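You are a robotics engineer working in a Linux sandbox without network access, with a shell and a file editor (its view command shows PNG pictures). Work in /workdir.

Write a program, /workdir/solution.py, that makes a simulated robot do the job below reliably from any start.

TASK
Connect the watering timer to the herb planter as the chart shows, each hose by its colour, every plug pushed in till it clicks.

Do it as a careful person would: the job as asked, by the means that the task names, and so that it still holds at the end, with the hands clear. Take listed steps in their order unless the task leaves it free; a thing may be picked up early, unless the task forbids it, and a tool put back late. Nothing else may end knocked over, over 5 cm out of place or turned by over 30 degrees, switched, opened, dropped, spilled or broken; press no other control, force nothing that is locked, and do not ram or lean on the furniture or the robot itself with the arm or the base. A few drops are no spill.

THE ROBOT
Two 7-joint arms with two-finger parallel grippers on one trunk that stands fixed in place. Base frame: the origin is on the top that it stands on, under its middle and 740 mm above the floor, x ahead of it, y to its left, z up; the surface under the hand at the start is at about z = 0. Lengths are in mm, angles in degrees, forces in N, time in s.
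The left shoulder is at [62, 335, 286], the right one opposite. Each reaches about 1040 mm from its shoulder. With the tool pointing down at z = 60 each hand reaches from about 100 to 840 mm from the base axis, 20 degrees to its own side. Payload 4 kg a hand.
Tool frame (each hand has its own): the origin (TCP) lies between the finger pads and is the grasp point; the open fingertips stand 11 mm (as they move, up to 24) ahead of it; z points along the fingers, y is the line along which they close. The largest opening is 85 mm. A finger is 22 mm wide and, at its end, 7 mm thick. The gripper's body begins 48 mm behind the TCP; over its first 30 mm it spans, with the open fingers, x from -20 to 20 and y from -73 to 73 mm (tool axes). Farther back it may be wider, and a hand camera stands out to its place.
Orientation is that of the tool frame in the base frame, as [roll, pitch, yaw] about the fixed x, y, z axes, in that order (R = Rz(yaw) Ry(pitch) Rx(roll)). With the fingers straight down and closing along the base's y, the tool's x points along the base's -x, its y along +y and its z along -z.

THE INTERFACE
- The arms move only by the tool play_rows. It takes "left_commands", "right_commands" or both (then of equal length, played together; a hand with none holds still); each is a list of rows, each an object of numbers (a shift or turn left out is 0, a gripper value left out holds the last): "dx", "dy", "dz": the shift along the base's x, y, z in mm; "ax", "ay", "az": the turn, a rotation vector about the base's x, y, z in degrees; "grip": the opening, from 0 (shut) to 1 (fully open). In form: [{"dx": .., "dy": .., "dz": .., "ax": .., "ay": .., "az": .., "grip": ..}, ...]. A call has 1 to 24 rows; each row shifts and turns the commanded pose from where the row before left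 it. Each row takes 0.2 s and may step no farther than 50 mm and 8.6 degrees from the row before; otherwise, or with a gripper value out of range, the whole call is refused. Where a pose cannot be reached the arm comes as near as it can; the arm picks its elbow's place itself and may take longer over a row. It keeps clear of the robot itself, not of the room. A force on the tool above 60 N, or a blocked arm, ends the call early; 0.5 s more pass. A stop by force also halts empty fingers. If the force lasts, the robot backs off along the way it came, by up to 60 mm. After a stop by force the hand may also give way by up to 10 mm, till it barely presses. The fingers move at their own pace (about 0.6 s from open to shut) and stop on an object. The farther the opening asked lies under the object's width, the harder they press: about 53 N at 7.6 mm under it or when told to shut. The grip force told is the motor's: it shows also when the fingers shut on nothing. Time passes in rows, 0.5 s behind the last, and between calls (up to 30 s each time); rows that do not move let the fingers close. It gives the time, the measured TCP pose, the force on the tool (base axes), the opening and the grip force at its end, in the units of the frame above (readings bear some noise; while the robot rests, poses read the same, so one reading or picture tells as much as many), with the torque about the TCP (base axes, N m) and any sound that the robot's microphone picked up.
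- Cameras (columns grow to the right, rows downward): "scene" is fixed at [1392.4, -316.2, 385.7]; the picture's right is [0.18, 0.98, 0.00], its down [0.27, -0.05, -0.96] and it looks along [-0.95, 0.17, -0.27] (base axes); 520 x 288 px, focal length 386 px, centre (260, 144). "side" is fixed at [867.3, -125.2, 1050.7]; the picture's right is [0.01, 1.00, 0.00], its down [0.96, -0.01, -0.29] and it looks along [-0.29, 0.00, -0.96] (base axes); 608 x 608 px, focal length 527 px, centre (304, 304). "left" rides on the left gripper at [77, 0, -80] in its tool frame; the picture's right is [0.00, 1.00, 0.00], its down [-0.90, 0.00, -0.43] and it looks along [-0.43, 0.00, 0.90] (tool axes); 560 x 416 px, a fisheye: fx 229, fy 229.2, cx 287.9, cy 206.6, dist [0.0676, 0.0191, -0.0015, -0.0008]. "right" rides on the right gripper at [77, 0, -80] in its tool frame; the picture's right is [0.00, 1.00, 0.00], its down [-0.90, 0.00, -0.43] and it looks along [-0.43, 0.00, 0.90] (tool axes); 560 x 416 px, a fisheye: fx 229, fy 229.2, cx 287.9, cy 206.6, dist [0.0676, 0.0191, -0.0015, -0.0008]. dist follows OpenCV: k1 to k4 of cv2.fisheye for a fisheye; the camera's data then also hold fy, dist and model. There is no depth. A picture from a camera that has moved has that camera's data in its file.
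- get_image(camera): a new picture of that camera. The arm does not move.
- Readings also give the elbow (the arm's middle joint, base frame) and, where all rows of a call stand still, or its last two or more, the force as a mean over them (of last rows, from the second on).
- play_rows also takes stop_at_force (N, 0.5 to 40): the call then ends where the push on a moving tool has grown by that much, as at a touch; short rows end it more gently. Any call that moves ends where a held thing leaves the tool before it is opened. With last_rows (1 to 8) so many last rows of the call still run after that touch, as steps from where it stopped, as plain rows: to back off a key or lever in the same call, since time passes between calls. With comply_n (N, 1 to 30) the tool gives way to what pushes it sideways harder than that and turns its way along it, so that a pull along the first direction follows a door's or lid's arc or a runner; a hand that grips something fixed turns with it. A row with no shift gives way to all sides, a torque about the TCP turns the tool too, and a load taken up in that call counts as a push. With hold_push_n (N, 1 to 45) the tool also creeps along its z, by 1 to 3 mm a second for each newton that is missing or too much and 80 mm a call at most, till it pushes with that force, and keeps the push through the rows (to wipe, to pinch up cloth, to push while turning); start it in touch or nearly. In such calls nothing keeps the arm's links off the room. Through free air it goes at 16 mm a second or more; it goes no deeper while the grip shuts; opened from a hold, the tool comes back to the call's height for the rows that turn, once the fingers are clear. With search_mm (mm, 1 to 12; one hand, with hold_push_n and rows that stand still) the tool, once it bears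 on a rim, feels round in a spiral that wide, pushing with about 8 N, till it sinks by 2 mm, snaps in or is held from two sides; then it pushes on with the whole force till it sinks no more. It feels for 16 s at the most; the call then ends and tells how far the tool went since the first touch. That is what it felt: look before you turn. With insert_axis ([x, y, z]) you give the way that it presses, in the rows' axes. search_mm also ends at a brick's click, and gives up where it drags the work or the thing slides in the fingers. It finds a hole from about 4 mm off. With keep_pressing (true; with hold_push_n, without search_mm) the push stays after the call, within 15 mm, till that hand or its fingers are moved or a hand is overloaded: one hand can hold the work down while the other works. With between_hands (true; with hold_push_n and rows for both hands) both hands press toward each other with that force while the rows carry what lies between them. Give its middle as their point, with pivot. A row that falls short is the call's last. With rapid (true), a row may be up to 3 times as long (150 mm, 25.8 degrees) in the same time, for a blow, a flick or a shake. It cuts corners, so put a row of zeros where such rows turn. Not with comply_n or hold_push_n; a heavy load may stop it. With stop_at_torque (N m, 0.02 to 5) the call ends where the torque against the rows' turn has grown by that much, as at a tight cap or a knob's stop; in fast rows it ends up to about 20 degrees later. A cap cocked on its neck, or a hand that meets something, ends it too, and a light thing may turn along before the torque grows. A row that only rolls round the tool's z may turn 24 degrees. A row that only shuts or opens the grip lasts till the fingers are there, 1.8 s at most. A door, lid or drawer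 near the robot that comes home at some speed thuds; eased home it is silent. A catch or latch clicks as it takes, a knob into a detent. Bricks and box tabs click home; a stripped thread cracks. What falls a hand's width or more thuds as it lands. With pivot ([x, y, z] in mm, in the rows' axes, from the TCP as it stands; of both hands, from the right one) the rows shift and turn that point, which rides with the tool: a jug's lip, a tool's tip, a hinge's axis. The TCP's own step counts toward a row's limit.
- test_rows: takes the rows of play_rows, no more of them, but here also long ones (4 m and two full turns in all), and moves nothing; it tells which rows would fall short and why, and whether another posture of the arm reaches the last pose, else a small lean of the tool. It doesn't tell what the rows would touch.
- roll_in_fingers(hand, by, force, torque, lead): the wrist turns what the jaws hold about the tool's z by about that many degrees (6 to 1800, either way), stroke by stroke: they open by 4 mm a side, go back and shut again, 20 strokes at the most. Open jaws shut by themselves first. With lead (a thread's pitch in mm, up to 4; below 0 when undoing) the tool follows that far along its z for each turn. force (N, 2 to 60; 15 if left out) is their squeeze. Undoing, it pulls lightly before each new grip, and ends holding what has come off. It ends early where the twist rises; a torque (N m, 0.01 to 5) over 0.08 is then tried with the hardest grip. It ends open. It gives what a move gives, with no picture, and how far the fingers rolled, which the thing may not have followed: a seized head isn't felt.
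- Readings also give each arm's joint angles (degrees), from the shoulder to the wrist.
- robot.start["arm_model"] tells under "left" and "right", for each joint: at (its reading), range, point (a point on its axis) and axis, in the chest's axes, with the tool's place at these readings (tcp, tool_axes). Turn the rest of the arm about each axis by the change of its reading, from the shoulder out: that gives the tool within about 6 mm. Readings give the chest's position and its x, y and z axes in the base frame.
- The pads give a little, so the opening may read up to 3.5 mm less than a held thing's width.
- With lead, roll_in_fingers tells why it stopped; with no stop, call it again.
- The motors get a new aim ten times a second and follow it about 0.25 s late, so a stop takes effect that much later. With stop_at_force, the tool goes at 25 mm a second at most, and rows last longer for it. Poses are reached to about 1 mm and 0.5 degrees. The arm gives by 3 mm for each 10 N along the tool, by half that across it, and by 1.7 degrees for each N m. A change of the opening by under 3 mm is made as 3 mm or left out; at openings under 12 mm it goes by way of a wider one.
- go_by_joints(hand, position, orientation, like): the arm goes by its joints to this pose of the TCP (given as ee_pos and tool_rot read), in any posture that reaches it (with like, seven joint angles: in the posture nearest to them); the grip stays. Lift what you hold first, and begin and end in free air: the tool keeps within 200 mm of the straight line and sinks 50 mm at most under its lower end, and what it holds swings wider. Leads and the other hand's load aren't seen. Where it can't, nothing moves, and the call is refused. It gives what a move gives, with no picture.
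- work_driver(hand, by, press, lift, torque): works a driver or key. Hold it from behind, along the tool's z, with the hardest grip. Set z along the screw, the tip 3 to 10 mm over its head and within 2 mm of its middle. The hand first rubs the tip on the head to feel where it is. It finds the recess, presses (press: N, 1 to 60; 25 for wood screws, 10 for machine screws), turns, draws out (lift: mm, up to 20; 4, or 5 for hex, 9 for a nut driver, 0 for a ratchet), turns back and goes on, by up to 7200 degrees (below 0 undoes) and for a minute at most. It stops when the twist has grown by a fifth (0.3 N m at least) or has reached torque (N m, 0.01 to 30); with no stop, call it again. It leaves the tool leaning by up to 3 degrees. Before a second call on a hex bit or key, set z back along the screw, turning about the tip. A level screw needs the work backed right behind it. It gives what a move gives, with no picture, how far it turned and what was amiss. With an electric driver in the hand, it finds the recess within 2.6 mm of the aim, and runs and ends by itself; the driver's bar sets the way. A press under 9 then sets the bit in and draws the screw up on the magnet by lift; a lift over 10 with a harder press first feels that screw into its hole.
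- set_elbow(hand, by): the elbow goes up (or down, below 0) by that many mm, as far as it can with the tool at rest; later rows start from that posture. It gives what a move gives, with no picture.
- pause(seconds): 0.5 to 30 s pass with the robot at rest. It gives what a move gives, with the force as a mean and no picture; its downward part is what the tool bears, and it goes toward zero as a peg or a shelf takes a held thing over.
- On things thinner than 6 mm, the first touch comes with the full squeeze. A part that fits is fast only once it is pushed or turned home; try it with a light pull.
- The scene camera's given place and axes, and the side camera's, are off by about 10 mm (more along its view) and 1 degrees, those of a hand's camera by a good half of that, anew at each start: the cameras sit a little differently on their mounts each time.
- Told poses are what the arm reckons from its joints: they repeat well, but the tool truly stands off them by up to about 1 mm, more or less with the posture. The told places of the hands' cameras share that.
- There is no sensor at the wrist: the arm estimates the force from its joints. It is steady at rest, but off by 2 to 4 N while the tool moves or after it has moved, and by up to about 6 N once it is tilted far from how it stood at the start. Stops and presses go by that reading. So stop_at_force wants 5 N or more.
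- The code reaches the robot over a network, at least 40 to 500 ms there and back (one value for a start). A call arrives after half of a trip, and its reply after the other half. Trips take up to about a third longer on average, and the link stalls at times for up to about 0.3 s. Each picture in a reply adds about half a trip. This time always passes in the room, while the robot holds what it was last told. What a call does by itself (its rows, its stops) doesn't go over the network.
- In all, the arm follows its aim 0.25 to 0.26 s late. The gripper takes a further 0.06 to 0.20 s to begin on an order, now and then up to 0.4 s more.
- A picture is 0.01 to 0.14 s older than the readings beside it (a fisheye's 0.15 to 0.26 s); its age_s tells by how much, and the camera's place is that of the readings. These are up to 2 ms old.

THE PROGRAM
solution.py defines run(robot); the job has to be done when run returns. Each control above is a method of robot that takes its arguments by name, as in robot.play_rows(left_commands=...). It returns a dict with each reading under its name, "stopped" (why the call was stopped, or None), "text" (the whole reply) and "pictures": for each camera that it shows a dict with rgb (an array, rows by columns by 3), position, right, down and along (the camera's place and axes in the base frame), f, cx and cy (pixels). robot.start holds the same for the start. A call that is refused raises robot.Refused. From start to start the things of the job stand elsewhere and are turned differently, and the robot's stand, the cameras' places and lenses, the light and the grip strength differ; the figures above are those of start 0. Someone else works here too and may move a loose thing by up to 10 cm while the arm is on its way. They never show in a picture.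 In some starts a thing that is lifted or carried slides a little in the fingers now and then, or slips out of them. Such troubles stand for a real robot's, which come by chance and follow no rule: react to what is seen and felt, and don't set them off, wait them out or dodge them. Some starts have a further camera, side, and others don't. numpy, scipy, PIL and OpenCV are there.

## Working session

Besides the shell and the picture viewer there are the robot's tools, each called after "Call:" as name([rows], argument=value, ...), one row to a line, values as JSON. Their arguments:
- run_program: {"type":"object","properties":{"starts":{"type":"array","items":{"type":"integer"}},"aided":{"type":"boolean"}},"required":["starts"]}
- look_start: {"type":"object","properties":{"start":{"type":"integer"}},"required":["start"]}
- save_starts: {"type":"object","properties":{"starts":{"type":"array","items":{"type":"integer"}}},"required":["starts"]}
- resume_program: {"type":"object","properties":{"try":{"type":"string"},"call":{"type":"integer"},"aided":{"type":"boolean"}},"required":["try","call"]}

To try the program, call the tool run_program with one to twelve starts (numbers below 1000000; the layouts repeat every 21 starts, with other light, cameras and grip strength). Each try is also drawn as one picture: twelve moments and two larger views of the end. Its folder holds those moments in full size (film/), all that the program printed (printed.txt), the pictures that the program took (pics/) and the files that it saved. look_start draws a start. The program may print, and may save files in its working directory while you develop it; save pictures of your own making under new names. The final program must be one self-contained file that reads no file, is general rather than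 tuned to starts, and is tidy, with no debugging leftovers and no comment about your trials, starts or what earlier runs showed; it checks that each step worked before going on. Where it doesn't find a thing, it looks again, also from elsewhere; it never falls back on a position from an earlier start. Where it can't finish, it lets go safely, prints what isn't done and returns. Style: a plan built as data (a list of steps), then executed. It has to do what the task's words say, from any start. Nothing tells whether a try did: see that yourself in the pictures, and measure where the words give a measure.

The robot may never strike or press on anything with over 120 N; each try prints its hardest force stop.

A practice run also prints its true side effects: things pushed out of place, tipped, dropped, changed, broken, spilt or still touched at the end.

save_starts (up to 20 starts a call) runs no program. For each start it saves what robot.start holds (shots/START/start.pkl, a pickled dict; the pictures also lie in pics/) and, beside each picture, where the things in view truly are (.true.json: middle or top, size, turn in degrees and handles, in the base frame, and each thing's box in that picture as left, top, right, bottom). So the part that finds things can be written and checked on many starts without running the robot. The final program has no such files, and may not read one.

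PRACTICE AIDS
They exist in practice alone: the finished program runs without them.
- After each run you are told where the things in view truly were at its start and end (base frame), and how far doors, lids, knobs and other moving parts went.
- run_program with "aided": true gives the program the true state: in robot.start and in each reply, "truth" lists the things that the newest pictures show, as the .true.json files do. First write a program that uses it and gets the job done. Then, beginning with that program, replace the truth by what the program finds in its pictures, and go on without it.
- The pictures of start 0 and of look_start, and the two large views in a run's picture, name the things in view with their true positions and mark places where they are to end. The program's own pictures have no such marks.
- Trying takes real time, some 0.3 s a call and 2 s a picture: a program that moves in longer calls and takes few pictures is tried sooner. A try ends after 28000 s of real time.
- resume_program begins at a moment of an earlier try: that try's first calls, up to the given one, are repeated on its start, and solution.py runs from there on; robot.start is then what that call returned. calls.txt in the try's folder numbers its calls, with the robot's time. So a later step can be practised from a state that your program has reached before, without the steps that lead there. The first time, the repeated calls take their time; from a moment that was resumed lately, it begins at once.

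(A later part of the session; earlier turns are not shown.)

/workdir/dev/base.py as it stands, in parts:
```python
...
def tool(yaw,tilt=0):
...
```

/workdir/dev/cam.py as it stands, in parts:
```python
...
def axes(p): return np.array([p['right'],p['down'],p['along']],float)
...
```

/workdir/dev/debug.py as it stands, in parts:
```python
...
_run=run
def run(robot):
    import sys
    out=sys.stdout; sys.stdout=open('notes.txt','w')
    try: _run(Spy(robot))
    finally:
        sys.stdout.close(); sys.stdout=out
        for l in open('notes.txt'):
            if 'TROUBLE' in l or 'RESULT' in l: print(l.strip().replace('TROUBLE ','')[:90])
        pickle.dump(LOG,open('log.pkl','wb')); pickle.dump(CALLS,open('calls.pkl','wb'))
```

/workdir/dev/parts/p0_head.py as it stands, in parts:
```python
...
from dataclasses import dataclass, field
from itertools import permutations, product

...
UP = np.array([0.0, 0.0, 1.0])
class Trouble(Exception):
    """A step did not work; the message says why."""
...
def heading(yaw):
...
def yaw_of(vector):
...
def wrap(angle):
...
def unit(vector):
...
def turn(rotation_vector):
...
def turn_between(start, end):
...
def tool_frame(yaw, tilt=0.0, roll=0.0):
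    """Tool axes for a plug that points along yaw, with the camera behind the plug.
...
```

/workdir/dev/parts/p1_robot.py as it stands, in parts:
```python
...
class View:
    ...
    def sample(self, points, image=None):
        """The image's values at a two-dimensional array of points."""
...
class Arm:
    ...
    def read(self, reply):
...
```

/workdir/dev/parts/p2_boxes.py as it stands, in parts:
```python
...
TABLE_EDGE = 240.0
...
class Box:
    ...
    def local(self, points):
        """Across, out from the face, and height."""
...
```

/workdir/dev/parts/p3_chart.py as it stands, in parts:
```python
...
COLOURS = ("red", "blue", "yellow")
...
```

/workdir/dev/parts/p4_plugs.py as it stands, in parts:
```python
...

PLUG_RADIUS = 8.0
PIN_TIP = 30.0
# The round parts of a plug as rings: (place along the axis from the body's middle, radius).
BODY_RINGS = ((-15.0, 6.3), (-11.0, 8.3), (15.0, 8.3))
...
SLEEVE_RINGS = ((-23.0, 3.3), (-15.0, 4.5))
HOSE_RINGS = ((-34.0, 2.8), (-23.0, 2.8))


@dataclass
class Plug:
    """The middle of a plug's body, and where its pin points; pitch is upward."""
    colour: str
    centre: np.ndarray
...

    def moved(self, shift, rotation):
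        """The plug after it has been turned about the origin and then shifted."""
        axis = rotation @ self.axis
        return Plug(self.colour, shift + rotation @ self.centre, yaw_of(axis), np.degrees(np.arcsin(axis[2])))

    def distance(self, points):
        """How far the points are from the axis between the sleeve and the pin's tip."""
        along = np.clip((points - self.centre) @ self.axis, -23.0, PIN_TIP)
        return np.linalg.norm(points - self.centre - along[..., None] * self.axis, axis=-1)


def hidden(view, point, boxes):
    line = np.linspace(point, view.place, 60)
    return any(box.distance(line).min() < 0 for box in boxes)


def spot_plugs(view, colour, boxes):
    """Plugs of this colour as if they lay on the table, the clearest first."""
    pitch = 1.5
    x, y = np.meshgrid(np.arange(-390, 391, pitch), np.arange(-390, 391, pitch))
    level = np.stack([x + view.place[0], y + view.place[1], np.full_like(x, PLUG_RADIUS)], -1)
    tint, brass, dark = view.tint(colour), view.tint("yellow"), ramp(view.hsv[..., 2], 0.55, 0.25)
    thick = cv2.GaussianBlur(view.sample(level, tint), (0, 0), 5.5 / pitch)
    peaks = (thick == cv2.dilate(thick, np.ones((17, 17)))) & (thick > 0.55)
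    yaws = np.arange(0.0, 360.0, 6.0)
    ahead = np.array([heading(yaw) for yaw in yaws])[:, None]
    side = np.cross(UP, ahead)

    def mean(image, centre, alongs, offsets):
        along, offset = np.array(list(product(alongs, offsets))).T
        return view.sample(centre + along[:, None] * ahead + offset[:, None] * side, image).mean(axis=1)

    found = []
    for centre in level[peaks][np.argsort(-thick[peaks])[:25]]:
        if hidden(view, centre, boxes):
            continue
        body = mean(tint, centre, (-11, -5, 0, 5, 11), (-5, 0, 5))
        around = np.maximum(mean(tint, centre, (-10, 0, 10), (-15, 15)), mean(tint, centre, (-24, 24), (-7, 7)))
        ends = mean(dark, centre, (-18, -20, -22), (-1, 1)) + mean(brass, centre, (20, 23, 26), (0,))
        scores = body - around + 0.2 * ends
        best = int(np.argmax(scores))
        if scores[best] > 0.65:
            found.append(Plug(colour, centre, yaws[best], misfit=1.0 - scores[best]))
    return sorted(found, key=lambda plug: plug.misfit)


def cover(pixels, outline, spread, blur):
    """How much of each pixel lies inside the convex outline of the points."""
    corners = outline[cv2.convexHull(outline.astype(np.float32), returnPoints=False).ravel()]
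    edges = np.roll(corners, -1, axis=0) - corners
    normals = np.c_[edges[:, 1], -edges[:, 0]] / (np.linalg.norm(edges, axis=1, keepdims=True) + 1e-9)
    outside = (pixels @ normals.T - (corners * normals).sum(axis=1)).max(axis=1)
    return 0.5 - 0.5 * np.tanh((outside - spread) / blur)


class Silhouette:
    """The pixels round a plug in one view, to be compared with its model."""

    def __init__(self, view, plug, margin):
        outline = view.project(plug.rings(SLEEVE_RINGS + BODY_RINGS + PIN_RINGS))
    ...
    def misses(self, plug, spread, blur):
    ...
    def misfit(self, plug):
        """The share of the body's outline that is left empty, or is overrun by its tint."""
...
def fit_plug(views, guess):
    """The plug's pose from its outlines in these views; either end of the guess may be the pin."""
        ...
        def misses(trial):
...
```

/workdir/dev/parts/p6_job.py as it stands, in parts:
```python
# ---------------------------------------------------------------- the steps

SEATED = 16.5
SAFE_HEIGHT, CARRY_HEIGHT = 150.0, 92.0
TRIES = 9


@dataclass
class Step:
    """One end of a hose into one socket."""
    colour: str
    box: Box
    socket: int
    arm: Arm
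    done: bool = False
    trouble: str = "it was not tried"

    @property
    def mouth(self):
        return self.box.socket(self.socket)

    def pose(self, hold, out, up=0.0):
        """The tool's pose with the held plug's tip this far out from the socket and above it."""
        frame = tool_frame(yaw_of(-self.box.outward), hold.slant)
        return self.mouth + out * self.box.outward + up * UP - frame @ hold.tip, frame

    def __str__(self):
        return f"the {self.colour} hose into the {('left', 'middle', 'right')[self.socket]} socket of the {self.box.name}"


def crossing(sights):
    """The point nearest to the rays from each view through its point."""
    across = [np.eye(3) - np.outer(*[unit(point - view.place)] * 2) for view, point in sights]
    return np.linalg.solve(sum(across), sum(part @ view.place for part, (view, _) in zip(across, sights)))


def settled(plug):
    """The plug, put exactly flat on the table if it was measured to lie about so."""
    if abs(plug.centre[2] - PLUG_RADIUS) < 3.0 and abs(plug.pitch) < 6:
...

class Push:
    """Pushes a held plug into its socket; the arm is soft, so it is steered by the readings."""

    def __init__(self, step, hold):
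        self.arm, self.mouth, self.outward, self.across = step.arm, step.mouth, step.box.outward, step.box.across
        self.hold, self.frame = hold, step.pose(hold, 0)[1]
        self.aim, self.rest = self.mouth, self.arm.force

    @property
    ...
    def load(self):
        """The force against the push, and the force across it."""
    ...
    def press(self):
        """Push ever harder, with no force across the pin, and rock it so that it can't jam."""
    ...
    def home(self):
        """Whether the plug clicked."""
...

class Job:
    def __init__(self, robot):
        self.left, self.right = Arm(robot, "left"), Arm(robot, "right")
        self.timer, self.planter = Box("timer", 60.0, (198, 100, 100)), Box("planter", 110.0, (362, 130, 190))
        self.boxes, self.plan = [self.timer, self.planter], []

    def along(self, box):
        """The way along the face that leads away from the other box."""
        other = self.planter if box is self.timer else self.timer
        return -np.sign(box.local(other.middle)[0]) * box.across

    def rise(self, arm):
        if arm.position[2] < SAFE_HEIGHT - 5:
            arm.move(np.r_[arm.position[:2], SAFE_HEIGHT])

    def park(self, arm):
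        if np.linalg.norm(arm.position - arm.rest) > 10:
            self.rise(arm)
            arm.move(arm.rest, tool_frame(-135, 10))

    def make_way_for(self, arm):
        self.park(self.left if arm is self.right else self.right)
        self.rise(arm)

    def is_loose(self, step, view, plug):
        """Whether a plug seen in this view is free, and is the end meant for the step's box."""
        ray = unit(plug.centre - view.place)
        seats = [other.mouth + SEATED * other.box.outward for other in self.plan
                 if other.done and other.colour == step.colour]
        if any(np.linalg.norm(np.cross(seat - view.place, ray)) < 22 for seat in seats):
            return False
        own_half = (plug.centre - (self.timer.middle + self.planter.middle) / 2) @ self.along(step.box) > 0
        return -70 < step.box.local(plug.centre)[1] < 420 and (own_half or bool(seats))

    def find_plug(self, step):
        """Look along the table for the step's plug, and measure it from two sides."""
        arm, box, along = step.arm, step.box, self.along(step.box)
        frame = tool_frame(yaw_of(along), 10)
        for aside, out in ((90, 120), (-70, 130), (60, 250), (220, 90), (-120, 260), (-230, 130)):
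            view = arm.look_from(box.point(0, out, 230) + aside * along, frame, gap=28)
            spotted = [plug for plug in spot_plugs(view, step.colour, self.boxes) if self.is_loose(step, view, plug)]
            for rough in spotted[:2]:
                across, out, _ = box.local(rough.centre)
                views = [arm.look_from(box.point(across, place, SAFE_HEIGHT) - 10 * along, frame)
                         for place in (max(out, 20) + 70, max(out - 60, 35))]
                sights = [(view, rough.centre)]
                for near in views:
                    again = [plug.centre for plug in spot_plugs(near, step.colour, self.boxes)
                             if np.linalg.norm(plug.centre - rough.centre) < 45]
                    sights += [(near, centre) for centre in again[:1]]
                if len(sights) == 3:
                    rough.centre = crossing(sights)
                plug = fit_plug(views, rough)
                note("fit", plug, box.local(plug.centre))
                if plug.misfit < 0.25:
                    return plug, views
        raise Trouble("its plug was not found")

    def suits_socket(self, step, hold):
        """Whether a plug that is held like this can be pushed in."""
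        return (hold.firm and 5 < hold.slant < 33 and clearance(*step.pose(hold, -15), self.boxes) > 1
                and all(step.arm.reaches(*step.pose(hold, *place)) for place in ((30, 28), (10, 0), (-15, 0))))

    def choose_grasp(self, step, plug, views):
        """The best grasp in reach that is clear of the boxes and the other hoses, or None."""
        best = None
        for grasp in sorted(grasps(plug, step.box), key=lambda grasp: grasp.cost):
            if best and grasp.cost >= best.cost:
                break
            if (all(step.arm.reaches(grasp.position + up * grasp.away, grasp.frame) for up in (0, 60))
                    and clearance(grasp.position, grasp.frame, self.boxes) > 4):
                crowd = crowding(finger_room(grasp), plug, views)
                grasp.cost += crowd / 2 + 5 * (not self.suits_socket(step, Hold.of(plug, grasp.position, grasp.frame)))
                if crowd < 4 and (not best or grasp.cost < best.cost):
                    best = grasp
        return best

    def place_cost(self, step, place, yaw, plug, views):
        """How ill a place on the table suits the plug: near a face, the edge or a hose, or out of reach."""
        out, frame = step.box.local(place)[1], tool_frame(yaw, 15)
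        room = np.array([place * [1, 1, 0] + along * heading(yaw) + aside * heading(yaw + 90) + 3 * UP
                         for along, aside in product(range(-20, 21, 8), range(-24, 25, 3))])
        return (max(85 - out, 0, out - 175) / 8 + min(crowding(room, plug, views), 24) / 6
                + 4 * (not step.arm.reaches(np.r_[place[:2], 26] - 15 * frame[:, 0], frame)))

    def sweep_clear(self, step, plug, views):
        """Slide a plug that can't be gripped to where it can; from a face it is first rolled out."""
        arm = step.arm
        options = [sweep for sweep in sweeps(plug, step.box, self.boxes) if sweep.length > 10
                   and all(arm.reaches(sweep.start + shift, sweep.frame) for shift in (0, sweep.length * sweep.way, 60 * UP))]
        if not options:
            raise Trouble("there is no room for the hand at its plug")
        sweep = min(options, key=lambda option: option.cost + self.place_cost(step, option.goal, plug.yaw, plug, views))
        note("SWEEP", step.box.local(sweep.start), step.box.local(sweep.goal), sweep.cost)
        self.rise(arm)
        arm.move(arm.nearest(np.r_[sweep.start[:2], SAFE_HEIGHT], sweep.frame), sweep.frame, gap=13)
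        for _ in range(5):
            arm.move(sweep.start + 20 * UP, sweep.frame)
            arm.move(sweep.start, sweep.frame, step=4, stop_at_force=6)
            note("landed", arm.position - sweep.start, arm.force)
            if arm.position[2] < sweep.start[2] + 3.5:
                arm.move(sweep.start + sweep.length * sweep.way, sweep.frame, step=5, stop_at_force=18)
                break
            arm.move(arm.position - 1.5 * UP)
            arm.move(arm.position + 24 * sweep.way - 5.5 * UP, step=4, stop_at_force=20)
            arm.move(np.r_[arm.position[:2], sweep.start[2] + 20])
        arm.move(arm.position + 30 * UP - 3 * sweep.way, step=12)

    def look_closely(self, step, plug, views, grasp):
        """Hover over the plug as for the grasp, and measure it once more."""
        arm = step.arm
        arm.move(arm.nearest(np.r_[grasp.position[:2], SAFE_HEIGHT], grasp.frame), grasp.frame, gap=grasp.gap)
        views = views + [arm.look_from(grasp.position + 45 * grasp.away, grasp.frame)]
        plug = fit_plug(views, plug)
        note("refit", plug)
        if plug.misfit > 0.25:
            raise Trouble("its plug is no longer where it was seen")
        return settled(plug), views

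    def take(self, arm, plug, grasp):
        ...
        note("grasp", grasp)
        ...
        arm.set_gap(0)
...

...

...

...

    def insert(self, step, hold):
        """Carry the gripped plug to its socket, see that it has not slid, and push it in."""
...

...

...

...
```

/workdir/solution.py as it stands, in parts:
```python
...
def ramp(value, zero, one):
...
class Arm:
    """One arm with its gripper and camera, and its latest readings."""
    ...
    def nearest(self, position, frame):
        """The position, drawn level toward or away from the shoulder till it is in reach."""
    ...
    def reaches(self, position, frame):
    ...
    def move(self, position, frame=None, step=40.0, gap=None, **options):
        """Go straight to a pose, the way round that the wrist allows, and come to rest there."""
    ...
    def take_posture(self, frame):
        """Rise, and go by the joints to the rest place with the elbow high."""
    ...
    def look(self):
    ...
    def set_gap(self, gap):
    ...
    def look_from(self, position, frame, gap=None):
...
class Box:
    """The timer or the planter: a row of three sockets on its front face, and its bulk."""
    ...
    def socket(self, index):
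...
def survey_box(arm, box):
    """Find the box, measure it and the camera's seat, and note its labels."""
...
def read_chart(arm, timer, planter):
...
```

View /workdir/dev/a.png

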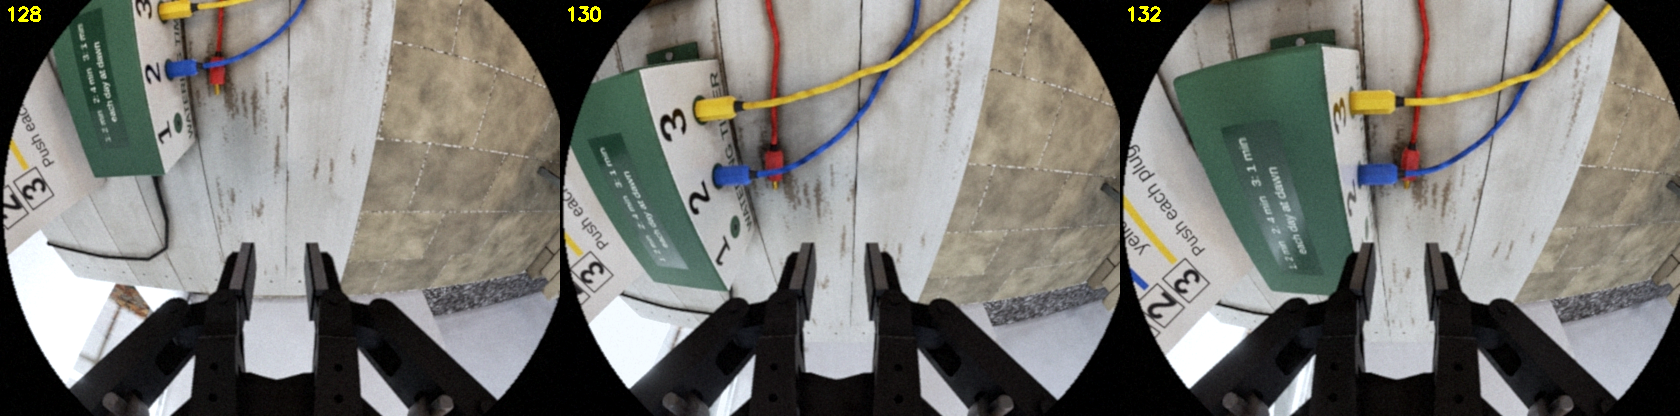

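```bash
cd /workdir/dev; cp -r parts parts_v1
python - <<'E'
import re
p='/workdir/dev/parts/p4_plugs.py'; s=open(p).read()
s=s.replace('''PLUG_RADIUS = 8.0
PIN_TIP = 30.0
''','''PLUG_RADIUS, HOSE_RADIUS = 8.0, 2.8
# How far the middle of a plug's body is from its pin's tip, and from the face when it is seated.
PIN_TIP, SEATED = 30.0, 16.5
''').replace("HOSE_RINGS = ((-34.0, 2.8), (-23.0, 2.8))","HOSE_RINGS = ((-34.0, HOSE_RADIUS), (-23.0, HOSE_RADIUS))")
a=s.index('    def moved(self'); b=s.index('    def distance(self, points):\n        """How far the points are from the axis')
s=s[:a]+s[b:]
s=s.replace('''def hidden(view, point, boxes):''','''def mean_around(view, image, centre, alongs, offsets):
    """The image's mean over a level pattern of points round centre, for each of the HEADINGS."""
    along, offset = np.array(list(product(alongs, offsets))).T[..., None]
    ahead = np.array([heading(yaw) for yaw in HEADINGS])[:, None]
    return view.sample(centre + along * ahead + offset * np.cross(UP, ahead), image).mean(axis=1)


def hidden(view, point, boxes):''')
a=s.index('    yaws = np.arange(0.0, 360.0, 6.0)'); b=s.index('def cover(')
s=s[:a]+'''    found = []
    for centre in level[peaks][np.argsort(-thick[peaks])[:25]]:
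        if hidden(view, centre, boxes):
            continue
        body, beside, beyond, sleeve, pin = (mean_around(view, image, centre, alongs, offsets) for image, alongs, offsets in (
            (tint, (-11, -5, 0, 5, 11), (-5, 0, 5)), (tint, (-10, 0, 10), (-15, 15)), (tint, (-24, 24), (-7, 7)),
            (dark, (-18, -20, -22), (-1, 1)), (brass, (20, 23, 26), (0,))))
        scores = body - np.maximum(beside, beyond) + 0.2 * (sleeve + pin)
        if scores.max() > 0.65:
            found.append(Plug(colour, centre, HEADINGS[scores.argmax()], misfit=1.0 - scores.max()))
    return sorted(found, key=lambda plug: plug.misfit)


def spot_hose(views, colour, box):
    """Places where the hose of this colour lies flat and straight on the table, with its heading there."""
    across, out = np.meshgrid(np.arange(-480, 481, 1.5), np.arange(-60, TABLE_EDGE + 5, 1.5))
    level = box.point(across, out, np.full_like(out, HOSE_RADIUS))
    seen = cv2.GaussianBlur(np.min([view.sample(level, view.tint(colour)) for view in views], axis=0), (0, 0), 1.3)
    for place in level[(seen == cv2.dilate(seen, np.ones((5, 5)))) & (seen > 0.4)]:
        scores = np.min([mean_around(view, view.tint(colour), place, range(-12, 13, 4), (0,))
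                         - mean_around(view, view.tint(colour), place, (-8, 0, 8), (-7, 7)) for view in views], axis=0)
        if scores.max() > 0.6:
            weights = np.maximum(scores - 0.7 * scores.max(), 0)
            yield place, np.degrees(np.angle(weights @ np.exp(2j * np.radians(HEADINGS)))) / 2


'''+s[b:]
s=s.replace('''

@dataclass
class Plug:''','''HEADINGS = np.arange(0.0, 360.0, 6.0)


@dataclass
class Plug:''')
s=s.rstrip()+'''


def plug_in(view, colour, mouth, outward):
    """The plug that this view shows in a socket, however deep, or None."""
    plugs = [Plug(colour, mouth + out * outward, yaw_of(-outward)) for out in np.arange(SEATED - 4, PIN_TIP, 0.5)]
    shape = Silhouette(view, plugs[len(plugs) // 2], 12.0)
    plug = min(plugs, key=lambda plug: np.square(shape.misses(plug, 0.0, 0.7)).sum())
    plug.misfit = shape.misfit(plug)
    return plug if plug.misfit < 0.3 else None


'''
open(p,'w').write(s)
E
cat > parts/p5_hands.py <<'E'
# ---------------------------------------------------------------- ways to take hold

FINGERTIP = 23.5
# Heights for the fingertips: just over the table, and just over a hose that lies on it.
OVER_TABLE, OVER_HOSE = 1.2, 6.8
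# The gripper with the wrist, and the camera, as stacks of rectangles (x from, x to, half of y, z).
HAND_SHAPES = (((-11, 11, 22, 23), (-11, 11, 22, -12), (-14, 14, 46, -28), (-18, 18, 57, -50), (-20, 20, 66, -66),
                (-20, 20, 66, -82), (-20, 20, 46, -95), (-20, 20, 46, -170)),
               ((-40, 40, 18, -95), (-44, 44, 20, -170)),
               ((60, 98, 24, -72), (60, 98, 24, -130)))
HAND_BULK = np.array([point for stack in HAND_SHAPES for lower, upper in zip(stack, stack[1:])
                      for left, right, half, z in np.linspace(lower, upper, 4)
                      for share in np.linspace(0, 1, 6)
                      for point in ((left, half * (2 * share - 1), z), (right, half * (2 * share - 1), z),
                                    (left + share * (right - left), half, z), (left + share * (right - left), -half, z))])


@dataclass
class Hold:
    """How a plug sits between the pads: its middle and its axis in the tool's axes."""
    centre: np.ndarray
    axis: np.ndarray

    @classmethod
    def of(cls, plug, position, frame):
        centre, axis = (plug.centre - position) @ frame * [1, 0, 1], plug.axis @ frame
        return cls(centre, unit(axis * ([0, 1, 0] if abs(axis[1]) > 0.7 else [1, 0, 1])))

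    @property
    def slant(self):
        """The tool's tilt when the plug is level."""
        return np.degrees(np.arcsin(self.axis[2]))

    def point(self, along):
        return self.centre + along * self.axis

    @property
    def tip(self):
        return self.point(PIN_TIP)

    @property
    def firm(self):
        """Whether the pads have enough of the body's sides to push it, and leave its front free."""
        return self.axis[0] < 0 and -10.0 < self.centre[0] < 1.5 and self.centre[2] < FINGERTIP - 0.3


@dataclass
class Grasp:
    """A pose of the open fingers round a plug; they come to it from the side called away."""
    plug: Plug
    position: np.ndarray
    frame: np.ndarray
    gap: float
    away: np.ndarray
    cost: float

    @property
    def hold(self):
        return Hold.of(self.plug, self.position, self.frame)

    def is_like(self, other):
        return (np.linalg.norm(self.position - other.position) < 8
                and np.linalg.norm(turn_between(self.frame, other.frame)) < 12)

    def finger_room(self):
        """Points that the fingers pass on their way down, and as they shut."""
        side = np.arange(1.0, self.gap / 2 + 8.5, 2.0)
        tips = np.array(list(product(np.linspace(-11, 11, 7), np.r_[side, -side], [FINGERTIP])))
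        return np.vstack([self.position + tips @ self.frame.T + up * self.away for up in (1.5, 6, 13, 22, 32)])


def clearance(position, frame, obstacles, gap=28.0):
    """How far the hand stays from the obstacles."""
    spread = np.sign(HAND_BULK[:, 1]) * (HAND_BULK[:, 2] > -55) * (gap - 28.0) / 2
    bulk = position + (HAND_BULK + np.outer(spread, [0, 1, 0])) @ frame.T
    return min(obstacle.distance(bulk).min() for obstacle in obstacles)


def crowding(points, plug, views, doubt=np.min):
    """How many of the points lie in another hose: they look tinted from every side, or in doubt from any."""
    points = points[plug.distance(points) > 10.5]
    if not len(points):
        return 0
    tinted = [sum(view.sample(points[None], view.tint(colour)) for colour in COLOURS if colour != plug.colour)
              for view in views]
    return int((doubt(tinted, axis=0) > 0.5).sum())


def side_grasps(plug, box):
    """Ways to take the plug by its sides."""
    for tilt, roll in product((15, 20, 11, 30, 0, 40), (0, 8, -8)):
        frame, away = tool_frame(plug.yaw, tilt, roll), turn(heading(plug.yaw) * roll) @ UP
        for gap, along, lowest in product((28, 22), (-3, 1, -8, 7), (OVER_TABLE, OVER_HOSE)):
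            tip = plug.centre + along * plug.axis + 5.0 * frame[:, 2]
            corner = tip[2] - 11.0 * abs(frame[2, 0]) - (gap / 2 + 7.0) * abs(frame[2, 1])
            lift = max(lowest - corner, 0.0) / away[2] * (box.local(tip)[1] < TABLE_EDGE + 18)
            if lift < 4.3:
                cost = abs(tilt - plug.pitch - 15) / 15 + abs(roll) / 8 + abs(along + 3) / 5 + (28 - gap) / 10 + lift / 4
                yield Grasp(plug, tip + lift * away - FINGERTIP * frame[:, 2], frame, gap, away, cost)


def end_grasps(plug):
    """Ways to pinch the plug's body by its ends, over the pin and the sleeve; they need no room beside it."""
    for swing, tilt, offset in product((90, -90), (15, 0, 25, 40, -15, -25, -40), (0, 4, -4, 7.5, -7.5)):
        frame = tool_frame(plug.yaw + swing, tilt, -np.sign(swing) * plug.pitch)
        tip = plug.centre + frame @ [offset, 0.0, -4.2]
        if abs(plug.pitch) < 20 and tip[2] - 11.0 * abs(frame[2, 0]) > OVER_TABLE:
            yield Grasp(plug, tip - FINGERTIP * frame[:, 2], frame, 44, UP, 2 + abs(tilt - 10) / 20 + abs(offset) / 6)


def hose_grasps(colour, spots, end):
    """Ways to pinch the hose, the nearer to its end the better; each counts a plug just ahead as held."""
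    for (place, yaw), tilt in product(spots, (10, 25)):
        yaw += 180 * (heading(yaw) @ (end - place) < 0)
        frame, distance = tool_frame(yaw, tilt), np.linalg.norm(end - place)
        tip = np.r_[place[:2], OVER_TABLE + 11.0 * abs(frame[2, 0])]
        plug = Plug(colour, np.r_[place[:2], PLUG_RADIUS] + 36 * heading(yaw), yaw)
        if distance > 34:
            yield Grasp(plug, tip - FINGERTIP * frame[:, 2], frame, 22, UP, distance / 40 + tilt / 20)


def slide_seen(view, colour, hold):
    """How far ahead of its place between the pads the held plug's front edge is seen, or None."""
    x, y = np.meshgrid(np.arange(-70.0, 50.0, 0.2), np.arange(-6.0, 6.1, 1.0))
    tint = view.sample(view.tcp + np.stack([x, y, np.full_like(x, hold.centre[2])], -1) @ view.tool.T, view.tint(colour))
    wide = np.flatnonzero((tint > 0.5).mean(axis=0) > 0.8)
    if len(wide) < 10:
        return None
    camera = (view.place - view.tcp) @ view.tool
    sight = hold.point(15) + PLUG_RADIUS * np.cross([0, -1, 0], hold.axis) - camera
    return camera[0] + sight[0] * (hold.centre[2] - camera[2]) / sight[2] - x[0, wide[0]]


E
cat > /tmp/t.py <<'E'
import sys; sys.path.insert(0,'/workdir/dev')
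from off import *
f=tool_frame(0,0,10); print(f[:,1])
for sw in (90,-90):
    p=Plug('red',np.zeros(3),20,10); f=tool_frame(p.yaw+sw,15,-np.sign(sw)*p.pitch); print(sw,p.axis@f)
h=Hold(np.array([-3,0,19.]),np.array([-np.cos(.26),0,np.sin(.26)])); print(np.cross([0,-1,0],h.axis), len(HAND_BULK))
E
python /tmp/t.py
```

```text
[0.  1.  0.2]
90 [ 0. -1.  0.]
-90 [-0.  1.  0.]
[-0.3 -0.  -1. ] 864
```

```bash
cd /workdir/dev; python - <<'E'
p='/workdir/dev/parts/p6_job.py'; s=open(p).read()
a=s.index('class Push:'); b=s.index('class Job:')
push=s[a:b]
c=s.index('def crossing('); helpers=s[c:a]
new='''# ---------------------------------------------------------------- the steps

SAFE_HEIGHT, CARRY_HEIGHT = 150.0, 92.0
ROUNDS, TRIES = 3, 5


@dataclass
class Step:
    """One end of a hose into one socket."""
    colour: str
    box: Box
    socket: int
    arm: Arm
    done: bool = False
    pushed: bool = False
    half_in: Plug = None
    missed: list = field(default_factory=list)
    trouble: str = "it was not tried"

    @property
    def mouth(self):
        return self.box.socket(self.socket)

    @property
    def bulk(self):
        """The room that the plug takes once it is in."""
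        return Box("plug", 0.0, (20, 48, 54), self.mouth + 48 * self.box.outward, self.box.outward)

    def pose(self, hold, out, up=0.0):
        """The tool's pose with the held plug's tip this far out from the socket and above it."""
        frame = tool_frame(yaw_of(-self.box.outward), hold.slant)
        return self.mouth + out * self.box.outward + up * UP - frame @ hold.tip, frame

    def __str__(self):
        return f"the {self.colour} hose into the {('left', 'middle', 'right')[self.socket]} socket of the {self.box.name}"


'''+helpers+push+'''class Job:
    def __init__(self, robot):
        self.left, self.right = Arm(robot, "left"), Arm(robot, "right")
        self.timer, self.planter = Box("timer", 60.0, (198, 100, 100)), Box("planter", 110.0, (362, 130, 190))
        self.boxes, self.plan = [self.timer, self.planter], []
        self.setbacks = (Trouble, robot.Refused)

    def along(self, box):
        """The way along the face that leads away from the other box."""
        other = self.planter if box is self.timer else self.timer
        return -np.sign(box.local(other.middle)[0]) * box.across

    # ------------------------------------------------------------ free moves

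    def rise(self, arm):
        if arm.position[2] < SAFE_HEIGHT - 5:
            arm.move(np.r_[arm.position[:2], SAFE_HEIGHT], step=30)

    def park(self, arm):
        if np.linalg.norm(arm.position - arm.rest) > 10:
            self.rise(arm)
            arm.move(arm.rest, tool_frame(-135, 10))

    def make_way_for(self, arm):
        self.park(self.left if arm is self.right else self.right)
        self.rise(arm)

    def let_go(self, step):
        arm = step.arm
        if arm.position[2] < SAFE_HEIGHT - 5:
            arm.set_gap(44 if arm.gap > 26 else 28)
            arm.move(arm.position + 30 * UP + 5 * step.box.outward, step=12)
        self.rise(arm)

    # ------------------------------------------------------------ finding

    def look_along(self, step, aside, out, height=230.0, tilt=10.0):
        along = self.along(step.box)
        return step.arm.look_from(step.box.point(0, out, height) + aside * along, tool_frame(yaw_of(along), tilt), gap=28)

    def loose_plugs(self, step, view):
        """The free plugs in this view that may be the end meant for the step's box."""
        seats = [other.mouth + SEATED * other.box.outward for other in self.plan
                 if other.done and other.colour == step.colour]
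        between = (self.timer.middle + self.planter.middle) / 2
        return [plug for plug in spot_plugs(view, step.colour, self.boxes)
                if -70 < step.box.local(plug.centre)[1] < 420
                and (seats or (plug.centre - between) @ self.along(step.box) > 0)
                and all(np.linalg.norm(np.cross(seat - view.place, unit(plug.centre - view.place))) > 22 for seat in seats)]

    def find_plug(self, step):
        """Look along the table for the step's plug and measure it from two sides; None if it isn't seen."""
        found = []
        for place in ((90, 120), (-70, 130), (60, 250), (220, 90), (-120, 260), (-230, 130)):
            view = self.look_along(step, *place)
            for rough in self.loose_plugs(step, view)[:2]:
                aside, out = (rough.centre - step.box.middle) @ self.along(step.box), step.box.local(rough.centre)[1]
                views = [self.look_along(step, aside - 10, side, SAFE_HEIGHT) for side in (max(out, 20) + 70, max(out - 60, 35))]
                sights = [(view, rough.centre)]
                for near in views:
                    again = [plug.centre for plug in spot_plugs(near, step.colour, self.boxes)
                             if np.linalg.norm(plug.centre - rough.centre) < 45]
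                    sights += [(near, centre) for centre in again[:1]]
                if len(sights) == 3:
                    rough.centre = crossing(sights)
                found.append((settled(fit_plug(views, rough)), views))
                note("fit", found[-1][0], step.box.local(found[-1][0].centre))
                if found[-1][0].misfit < FITS:
                    return found[-1]
            if len(found) > 2:
                break
        return min(found, key=lambda entry: entry[0].misfit, default=(None, None))

    def check_seat(self, step):
        """Look whether the step's plug sits in its socket, all the way in."""
        self.make_way_for(step.arm)
        aside, outward = (step.mouth - step.box.middle) @ self.along(step.box), step.box.outward
        for shift, out in ((-10, 75), (50, 60), (20, 130)):
            TAG[0] = "seat"
            plug = plug_in(self.look_along(step, aside + shift, out, SAFE_HEIGHT), step.colour, step.mouth, outward)
            TAG[0] = ""
            note("seat", plug and (plug.centre - step.mouth) @ outward - SEATED, plug and plug.misfit)
            step.done = plug is not None and (plug.centre - step.mouth) @ outward < SEATED + 2.2
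            step.half_in = None if step.done else plug or step.half_in
            if step.done:
                return
        step.pushed = step.half_in is not None

    # ------------------------------------------------------------ taking and laying down

    def suits_socket(self, step, hold):
        """Whether a plug that is held like this can be pushed in."""
        return (hold.firm and 5 < hold.slant < 33 and clearance(*step.pose(hold, -15), self.boxes, 17) > 1
                and all(step.arm.reaches(*step.pose(hold, *place)) for place in ((30, 28), (10, 0), (-15, 0))))

    def best_grasp(self, step, grasps, views, doubt=np.min):
        """The best grasp in reach that is clear of the boxes and the other hoses, or None."""
        best, obstacles = None, self.boxes + [other.bulk for other in self.plan if other.done]
        for grasp in sorted(grasps, key=lambda grasp: grasp.cost):
            if best and grasp.cost >= best.cost:
                break
            if (all(step.arm.reaches(grasp.position + up * grasp.away, grasp.frame) for up in (0, 60))
                    and clearance(grasp.position, grasp.frame, obstacles, grasp.gap) > 3
                    and not any(map(grasp.is_like, step.missed))):
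                crowd = crowding(grasp.finger_room(), grasp.plug, views, doubt)
                grasp.cost += crowd / 2 + 5 * (not self.suits_socket(step, grasp.hold))
                if crowd < 4 and (not best or grasp.cost < best.cost):
                    best = grasp
        return best

    def plug_grasp(self, step, plug, views):
        if plug and plug.misfit < FITS:
            return self.best_grasp(step, [*side_grasps(plug, step.box), *end_grasps(plug)], views)
        return None

    def hover(self, step, grasp):
        """Come down to just over a grasp, well clear of the faces."""
        arm, close = step.arm, clearance(grasp.position, grasp.frame, self.boxes, grasp.gap) < 15
        place = arm.nearest(grasp.position + 45 * grasp.away + 12 * close * step.box.outward, grasp.frame)
        if np.linalg.norm(place - arm.position) > 25 or np.linalg.norm(turn_between(arm.frame, grasp.frame)) > 20:
            self.rise(arm)
            arm.move(arm.nearest(np.r_[place[:2], SAFE_HEIGHT], grasp.frame), grasp.frame, gap=grasp.gap)
        arm.move(place, grasp.frame, step=20, gap=grasp.gap)

    def take(self, step, grasp):
        """Grip the plug and return how it sits in the fingers."""
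        arm = step.arm
        note("grasp", grasp)
        self.hover(step, grasp)
        step.missed.append(grasp)
        arm.move(grasp.position + 24 * grasp.away, grasp.frame, step=8)
        arm.move(grasp.position, grasp.frame, step=6, stop_at_force=10)
        if np.linalg.norm(arm.position - grasp.position) > 3.0:
            raise Trouble("a finger came down on something beside its plug")
        arm.set_gap(0)
        note("gap", arm.gap, arm.position - grasp.position, arm.force)
        if arm.gap < 2.0:
            raise Trouble("the fingers shut on nothing")
        step.missed.pop()
        return Hold.of(grasp.plug, arm.position, arm.frame)

    def lift(self, step):
        """Lift what is held and bring it away from the face, where the hand is free to turn."""
        arm = step.arm
        slack = -10 * self.along(step.box) + 4 * step.box.outward
        arm.move(np.r_[arm.position[:2], max(CARRY_HEIGHT, arm.position[2] + 15)] + slack, step=15)
        across, out, height = step.box.local(arm.position)
        if out < 60:
            arm.move(step.box.point(across, 70, height), step=20)

    def place_cost(self, step, place, yaw, plug, views):
        """How ill a place on the table suits the plug: near a face, the edge or a hose, or out of reach."""
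        frame = tool_frame(yaw, 15)
        room = np.array([place + along * heading(yaw) + aside * heading(yaw + 90) + 3 * UP
                         for along, aside in product(range(-20, 21, 8), range(-24, 25, 3))])
        return (abs(step.box.local(place)[1] - 120) / 60 + min(crowding(room, plug, views), 24) / 6
                + 4 * (not step.arm.reaches(place + 26 * UP - 15 * frame[:, 0], frame)))

    def lay_down(self, step, hold, plug, views, backs=(0, 35, 70, 110)):
        """Lay the held plug on a free part of the table, drawn back by one of these lengths."""
        arm, box, along = step.arm, step.box, self.along(step.box)
        yaw = yaw_of(along) + np.clip(wrap(plug.yaw - yaw_of(along)), -40, 40)
        frame = tool_frame(yaw - 90 * hold.axis[1], np.clip(hold.slant, 0, 35))
        places = [(box.point(box.local(plug.centre)[0], out, 0) - back * along, back / 70)
                  for out, back in product(range(85, 180, 15), backs)]
        place = min(places, key=lambda entry: entry[1] + self.place_cost(step, entry[0], yaw, plug, views))[0]
        note("LAY", box.local(place), yaw)
        heights = np.array([hold.tip, hold.centre, [11, 0, FINGERTIP], [-11, 0, FINGERTIP]]) @ frame[2]
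        position = place - (frame @ hold.centre) * [1, 1, 0] + (2.0 - min(heights - [0, PLUG_RADIUS, 0, 0])) * UP
        if arm.position[2] < CARRY_HEIGHT - 5:
            self.lift(step)
        arm.move(arm.nearest(np.r_[position[:2], CARRY_HEIGHT], frame), frame, step=25)
        arm.move(arm.nearest(position + 22 * UP, frame), frame, step=15)
        arm.move(arm.nearest(position, frame), frame, step=5, stop_at_force=7)

    def tow(self, step, plug):
        """Draw a plug that can't be taken, or isn't seen, to a better place by its hose."""
        box, along = step.box, self.along(step.box)
        for aside in [(plug.centre - box.middle) @ along] if plug else (120, -80):
            views = [self.look_along(step, aside - back, out, tilt=0) for back, out in ((20, 50), (20, 190), (140, 120))]
            spots = list(spot_hose(views, step.colour, box))
            ends = [place + 60 * box.outward for place, _ in spots if box.local(place)[1] > TABLE_EDGE - 15]
            ends = [plug.centre] if plug else ends or [place + 60 * along for place, _ in spots]
            grasp = spots and self.best_grasp(step, hose_grasps(step.colour, spots, max(ends, key=along.dot)), views, np.max)
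            note("TOW", len(spots), grasp and box.local(grasp.position))
            if grasp:
                return self.lay_down(step, self.take(step, grasp), grasp.plug, views, backs=(90, 125))
        raise Trouble("neither its plug nor its hose could be taken")

    # ------------------------------------------------------------ plugging in

    def insert(self, step, hold):
        """Carry the gripped plug to its socket, see that it has not slid, and push it in."""
        arm = step.arm
        if not (14.0 < arm.gap < 18.5 and self.suits_socket(step, hold)):
            raise Trouble("its plug could only be taken in a grip that does not suit the socket")
        self.lift(step)
        arm.move(*step.pose(hold, 30, 28), step=25)
        arm.move(*step.pose(hold, 10), step=12)
        TAG[0] = "front"
        slide = slide_seen(arm.look(), step.colour, hold)
        TAG[0] = ""
        note("hold", hold, slide, arm.gap, held_truth(arm))
        if slide is None or abs(slide) > 8:
            raise Trouble("its plug slid in the fingers")
        step.pushed = True
        if not Push(step, hold).home():
            arm.move(*step.pose(hold, 15), step=4)
            raise Trouble("its plug did not click")

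    def push_on(self, step):
        """Push a plug the rest of the way into its socket."""
        grasp = self.best_grasp(step, side_grasps(step.half_in, step.box), [])
        if not grasp:
            raise Trouble("its plug sticks half way in")
        Push(step, self.take(step, grasp)).press()

    def connect(self, step):
        """One try at a step; a plug that can't go in yet is left where the next try finds it better."""
        plug, views = self.find_plug(step)
        grasp = self.plug_grasp(step, plug, views)
        if grasp:
            self.hover(step, grasp)
            views = views + [step.arm.look()]
            plug = settled(fit_plug(views, plug))
            note("refit", plug)
            if plug.misfit > FITS:
                step.missed.append(grasp)
                raise Trouble("its plug is no longer where it was seen")
            grasp = self.plug_grasp(step, plug, views)
        if not grasp:
            self.rise(step.arm)
            self.tow(step, plug)
            raise Trouble("its plug lay where it could not be taken")
        hold = self.take(step, grasp)
        try:
            self.insert(step, hold)
        except self.setbacks:
            if step.arm.gap > 2.0:
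                self.lay_down(step, hold, plug, views)
            raise

    def work_on(self, step):
        for _ in range(TRIES):
            if step.done:
                return
            try:
                self.make_way_for(step.arm)
                step.trouble = "its plug is not all the way in"
                (self.push_on if step.half_in else self.connect)(step)
            except self.setbacks as trouble:
                step.trouble = str(trouble)
                note("TROUBLE", trouble)
            self.let_go(step)
            if step.pushed:
                self.check_seat(step)

    # ------------------------------------------------------------ the plan

    def in_order(self, steps):
        """One box's steps, from the side that faces the other box, but so that no hose comes to cover a loose plug."""
        box, along = steps[0].box, self.along(steps[0].box)
        self.make_way_for(steps[0].arm)
        view = self.look_along(steps[0], 0, 130)
        plugs = {step.colour: self.loose_plugs(step, view)[:1] for step in steps}

        def harm(first, later):
            cover = 0.0
            for plug in plugs[later.colour]:
                bend = max(box.local(plug.centre)[1] - 50, 0) ** 2 / 200
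                cover = ramp(abs((plug.centre - first.mouth) @ along + bend), 60, 25)
            return cover + 0.15 * ((first.mouth - later.mouth) @ along > 0)

        return list(min(permutations(steps), key=lambda order: sum(harm(*pair) for pair in combinations(order, 2))))

    def make_plan(self):
        """Find the boxes and read the chart: first all plugs go into the timer, then into the planter."""
        for arm in (self.left, self.right):
            arm.take_posture(tool_frame(-135, 10))
        TAG[0] = "box"
        for arm, box in ((self.left, self.planter), (self.right, self.timer)):
            self.make_way_for(arm)
            survey_box(arm, box)
            note(box.middle, yaw_of(box.outward), arm.mount)
        TAG[0] = "chart"
        rows = read_chart(self.right, self.timer, self.planter)
        TAG[0] = ""
        at_timer = [Step(colour, self.timer, number, self.right) for colour, number, _ in rows]
        at_planter = [Step(colour, self.planter, herb, self.left) for colour, _, herb in rows]
        self.plan = self.in_order(at_timer) + sorted(at_planter, key=lambda step: step.mouth @ self.along(step.box))

    def carry_out(self):
        """Work through the plan, look over all plugs at the end, and go back to what is not done."""
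        for rounds_left in reversed(range(ROUNDS)):
            for index, step in enumerate(self.plan):
                if not rounds_left or all(other.done for other in self.plan[:index] if other.colour == step.colour):
                    note("STEP", step)
                    self.work_on(step)
            for step in reversed(self.plan):
                if step.done:
                    step.trouble = "its plug came out again"
                    self.check_seat(step)
            if all(step.done for step in self.plan):
                return


'''
open(p,'w').write(new)
p='/workdir/dev/parts/p0_head.py'; s=open(p).read()
s=s.replace("from itertools import permutations, product","from itertools import combinations, permutations, product"); open(p,'w').write(s)
p='/workdir/dev/parts/p4_plugs.py'; s=open(p).read()
s=s.replace("HEADINGS = np.arange(0.0, 360.0, 6.0)\n","HEADINGS = np.arange(0.0, 360.0, 6.0)\n# A plug's measure is trusted if its misfit lies under this.\nFITS = 0.25\n"); open(p,'w').write(s)
p='/workdir/dev/parts/p5_hands.py'; s=open(p).read()
s=s.replace("    if not len(points):\n        return 0","    if not len(points) or not views:\n        return 0"); open(p,'w').write(s)
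E
cat > x_note.py <<'E'
def note(*a):
    def f(x):
        if isinstance(x,Plug): return f'{x.colour} {x.centre} y{x.yaw:.1f} p{x.pitch:.1f} m{x.misfit:.2f}'
        if isinstance(x,Hold): return f'({x.centre} s{x.slant:.1f} mid{x.point(7.5)[[0,2]]})'
        if isinstance(x,Grasp): return f'swing {wrap(yaw_of(x.frame[:,1])-90-x.plug.yaw):.0f} tilt {np.degrees(np.arcsin(-x.frame[2,0])):.0f} roll {np.degrees(np.arccos(x.away[2])):.0f} gap {x.gap} hold {x.hold.centre} cost {x.cost:.1f}'
        if isinstance(x,(float,np.floating)): return '%.2f'%x
        return str(x)
    print(f'[{CALLS[-1][0] if CALLS else 0}]',*map(f,a))
def held_truth(arm):
    T=[t for t in (arm.robot.truth or []) if t['name'].endswith('plug')]
    if not T: return ''
    t=min(T,key=lambda t:np.linalg.norm(t['centre']-arm.position))
    return 'true',(t['centre']-arm.position)@arm.frame,t.get('tilt'),t.get('yaw')
E
cat > x_job.py <<'E'
def run(robot):
    j=Job(robot); j.make_plan(); j.carry_out()
    j.park(j.left); j.park(j.right)
    print('RESULT',''.join('01'[int(s.done)] for s in j.plan))
E
cat > mk.sh <<'E'
#!/bin/sh
cd /workdir/dev; cat parts/p*.py x_note.py $1 debug.py > ../solution.py; python -m py_compile ../solution.py
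E
cat > res.py <<'E'
"""res.py RUN FIRST [COUNT]: build a solution that goes on with step FIRST of that run's plan"""
import sys,re,pickle,subprocess,numpy as np
run,first=sys.argv[1],int(sys.argv[2]); count=int(sys.argv[3]) if len(sys.argv)>3 else 6
N=open(f'/workdir/runs/{run}/notes.txt').read(); L=pickle.load(open(f'/workdir/runs/{run}/log.pkl','rb'))
B=re.findall(r'^\[\d+\] \[ *([-\d.]+) +([-\d.]+) +([-\d.]+) *\] ([-\d.]+) \[',N,re.M)[:2]
M={e['hand']:e['mount'].tolist() for e in L}
S=list(dict.fromkeys(re.findall(r'STEP the (\w+) hose into the (\w+) socket of the (\w+)',N)))
for c,h in (('yellow','left'),('red','middle'),('blue','right')):
    if (c,h,'planter') not in S: S.append((c,h,'planter'))
open('x_res.py','w').write(f'''
def run(robot):
    j=Job(robot); M={M}
    j.left.mount,j.right.mount=np.array(M['left']),np.array(M['right'])
    for b,v in zip((j.planter,j.timer),{[[float(x) for x in b] for b in B]}): b.middle,b.outward=np.array(v[:3]),heading(v[3])
    j.plan=[Step(c,getattr(j,b),('left','middle','right').index(s),j.right if b=='timer' else j.left,done=i<{first}) for i,(c,s,b) in enumerate({S})]
    for s in j.plan[{first}:{first+count}]: note('STEP',s); j.work_on(s)
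    print('RESULT',''.join('01'[int(s.done)] for s in j.plan))
''')
print(S[first:first+count]); subprocess.run(['./mk.sh','x_res.py'])
E
cat > /tmp/t.py <<'E'
import sys; sys.path.insert(0,'/workdir/dev')
from off import *
import re
for run in ['014_start4','015_start5','015_start10','015_start3','015_start2','015_start37','015_start7']:
    N=open(f'/workdir/runs/{run}/notes.txt').read()
    B=re.findall(r'^\[\d+\] \[ *([-\d.]+) +([-\d.]+) +([-\d.]+) *\] ([-\d.]+) \[',N,re.M)[:2]
    bx=[Box('p',sp,None,np.array([float(x) for x in b[:3]]),heading(float(b[3]))) for b,sp in zip(B,(110,60))]
    V=views(run,lambda e:e['tag']=='seat'); out=[]
    for v,(b,i,c) in zip(V,[(0,0,'yellow'),(0,1,'red'),(0,2,'blue'),(1,2,'yellow'),(1,1,'blue'),(1,0,'red')]):
        p=plug_in(v,c,bx[b].socket(i),bx[b].outward)
        out.append('None' if p is None else '%.1f/%.2f'%((p.centre-bx[b].socket(i))@bx[b].outward-SEATED,p.misfit))
    print(run,out)
E
OMP_NUM_THREADS=1 python /tmp/t.py; python res.py 015_start37 3 1
```

```text
014_start4 ['-0.5/0.01', '-1.0/0.02', '-1.0/0.00', '-0.5/0.03', '-1.0/0.04', '-1.0/0.01']
015_start5 ['-0.0/0.01', '-1.0/0.03', '-1.5/0.02', '-1.0/0.05', '-1.0/0.06', '-1.0/0.02']
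015_start10 ['None', '-1.0/0.03', '-0.5/0.02', '-0.5/0.03', '-0.5/0.02', '-1.0/0.02']
015_start3 ['None', '-1.5/0.02', '-1.5/0.01', '-1.5/0.03', '-1.0/0.04', '-0.0/0.01']
015_start2 ['-1.0/0.02', '-1.0/0.02', '-1.5/0.01', '-0.5/0.05', '-1.5/0.01', 'None']
015_start37 ['None', '-1.0/0.02', '-1.5/0.00', '-0.5/0.03', '-1.0/0.02', '-0.5/0.02']
015_start7 ['4.5/0.03', '-0.5/0.06', 'None', 'None', '-0.5/0.03', 'None']
[('yellow', 'left', 'planter')]
```

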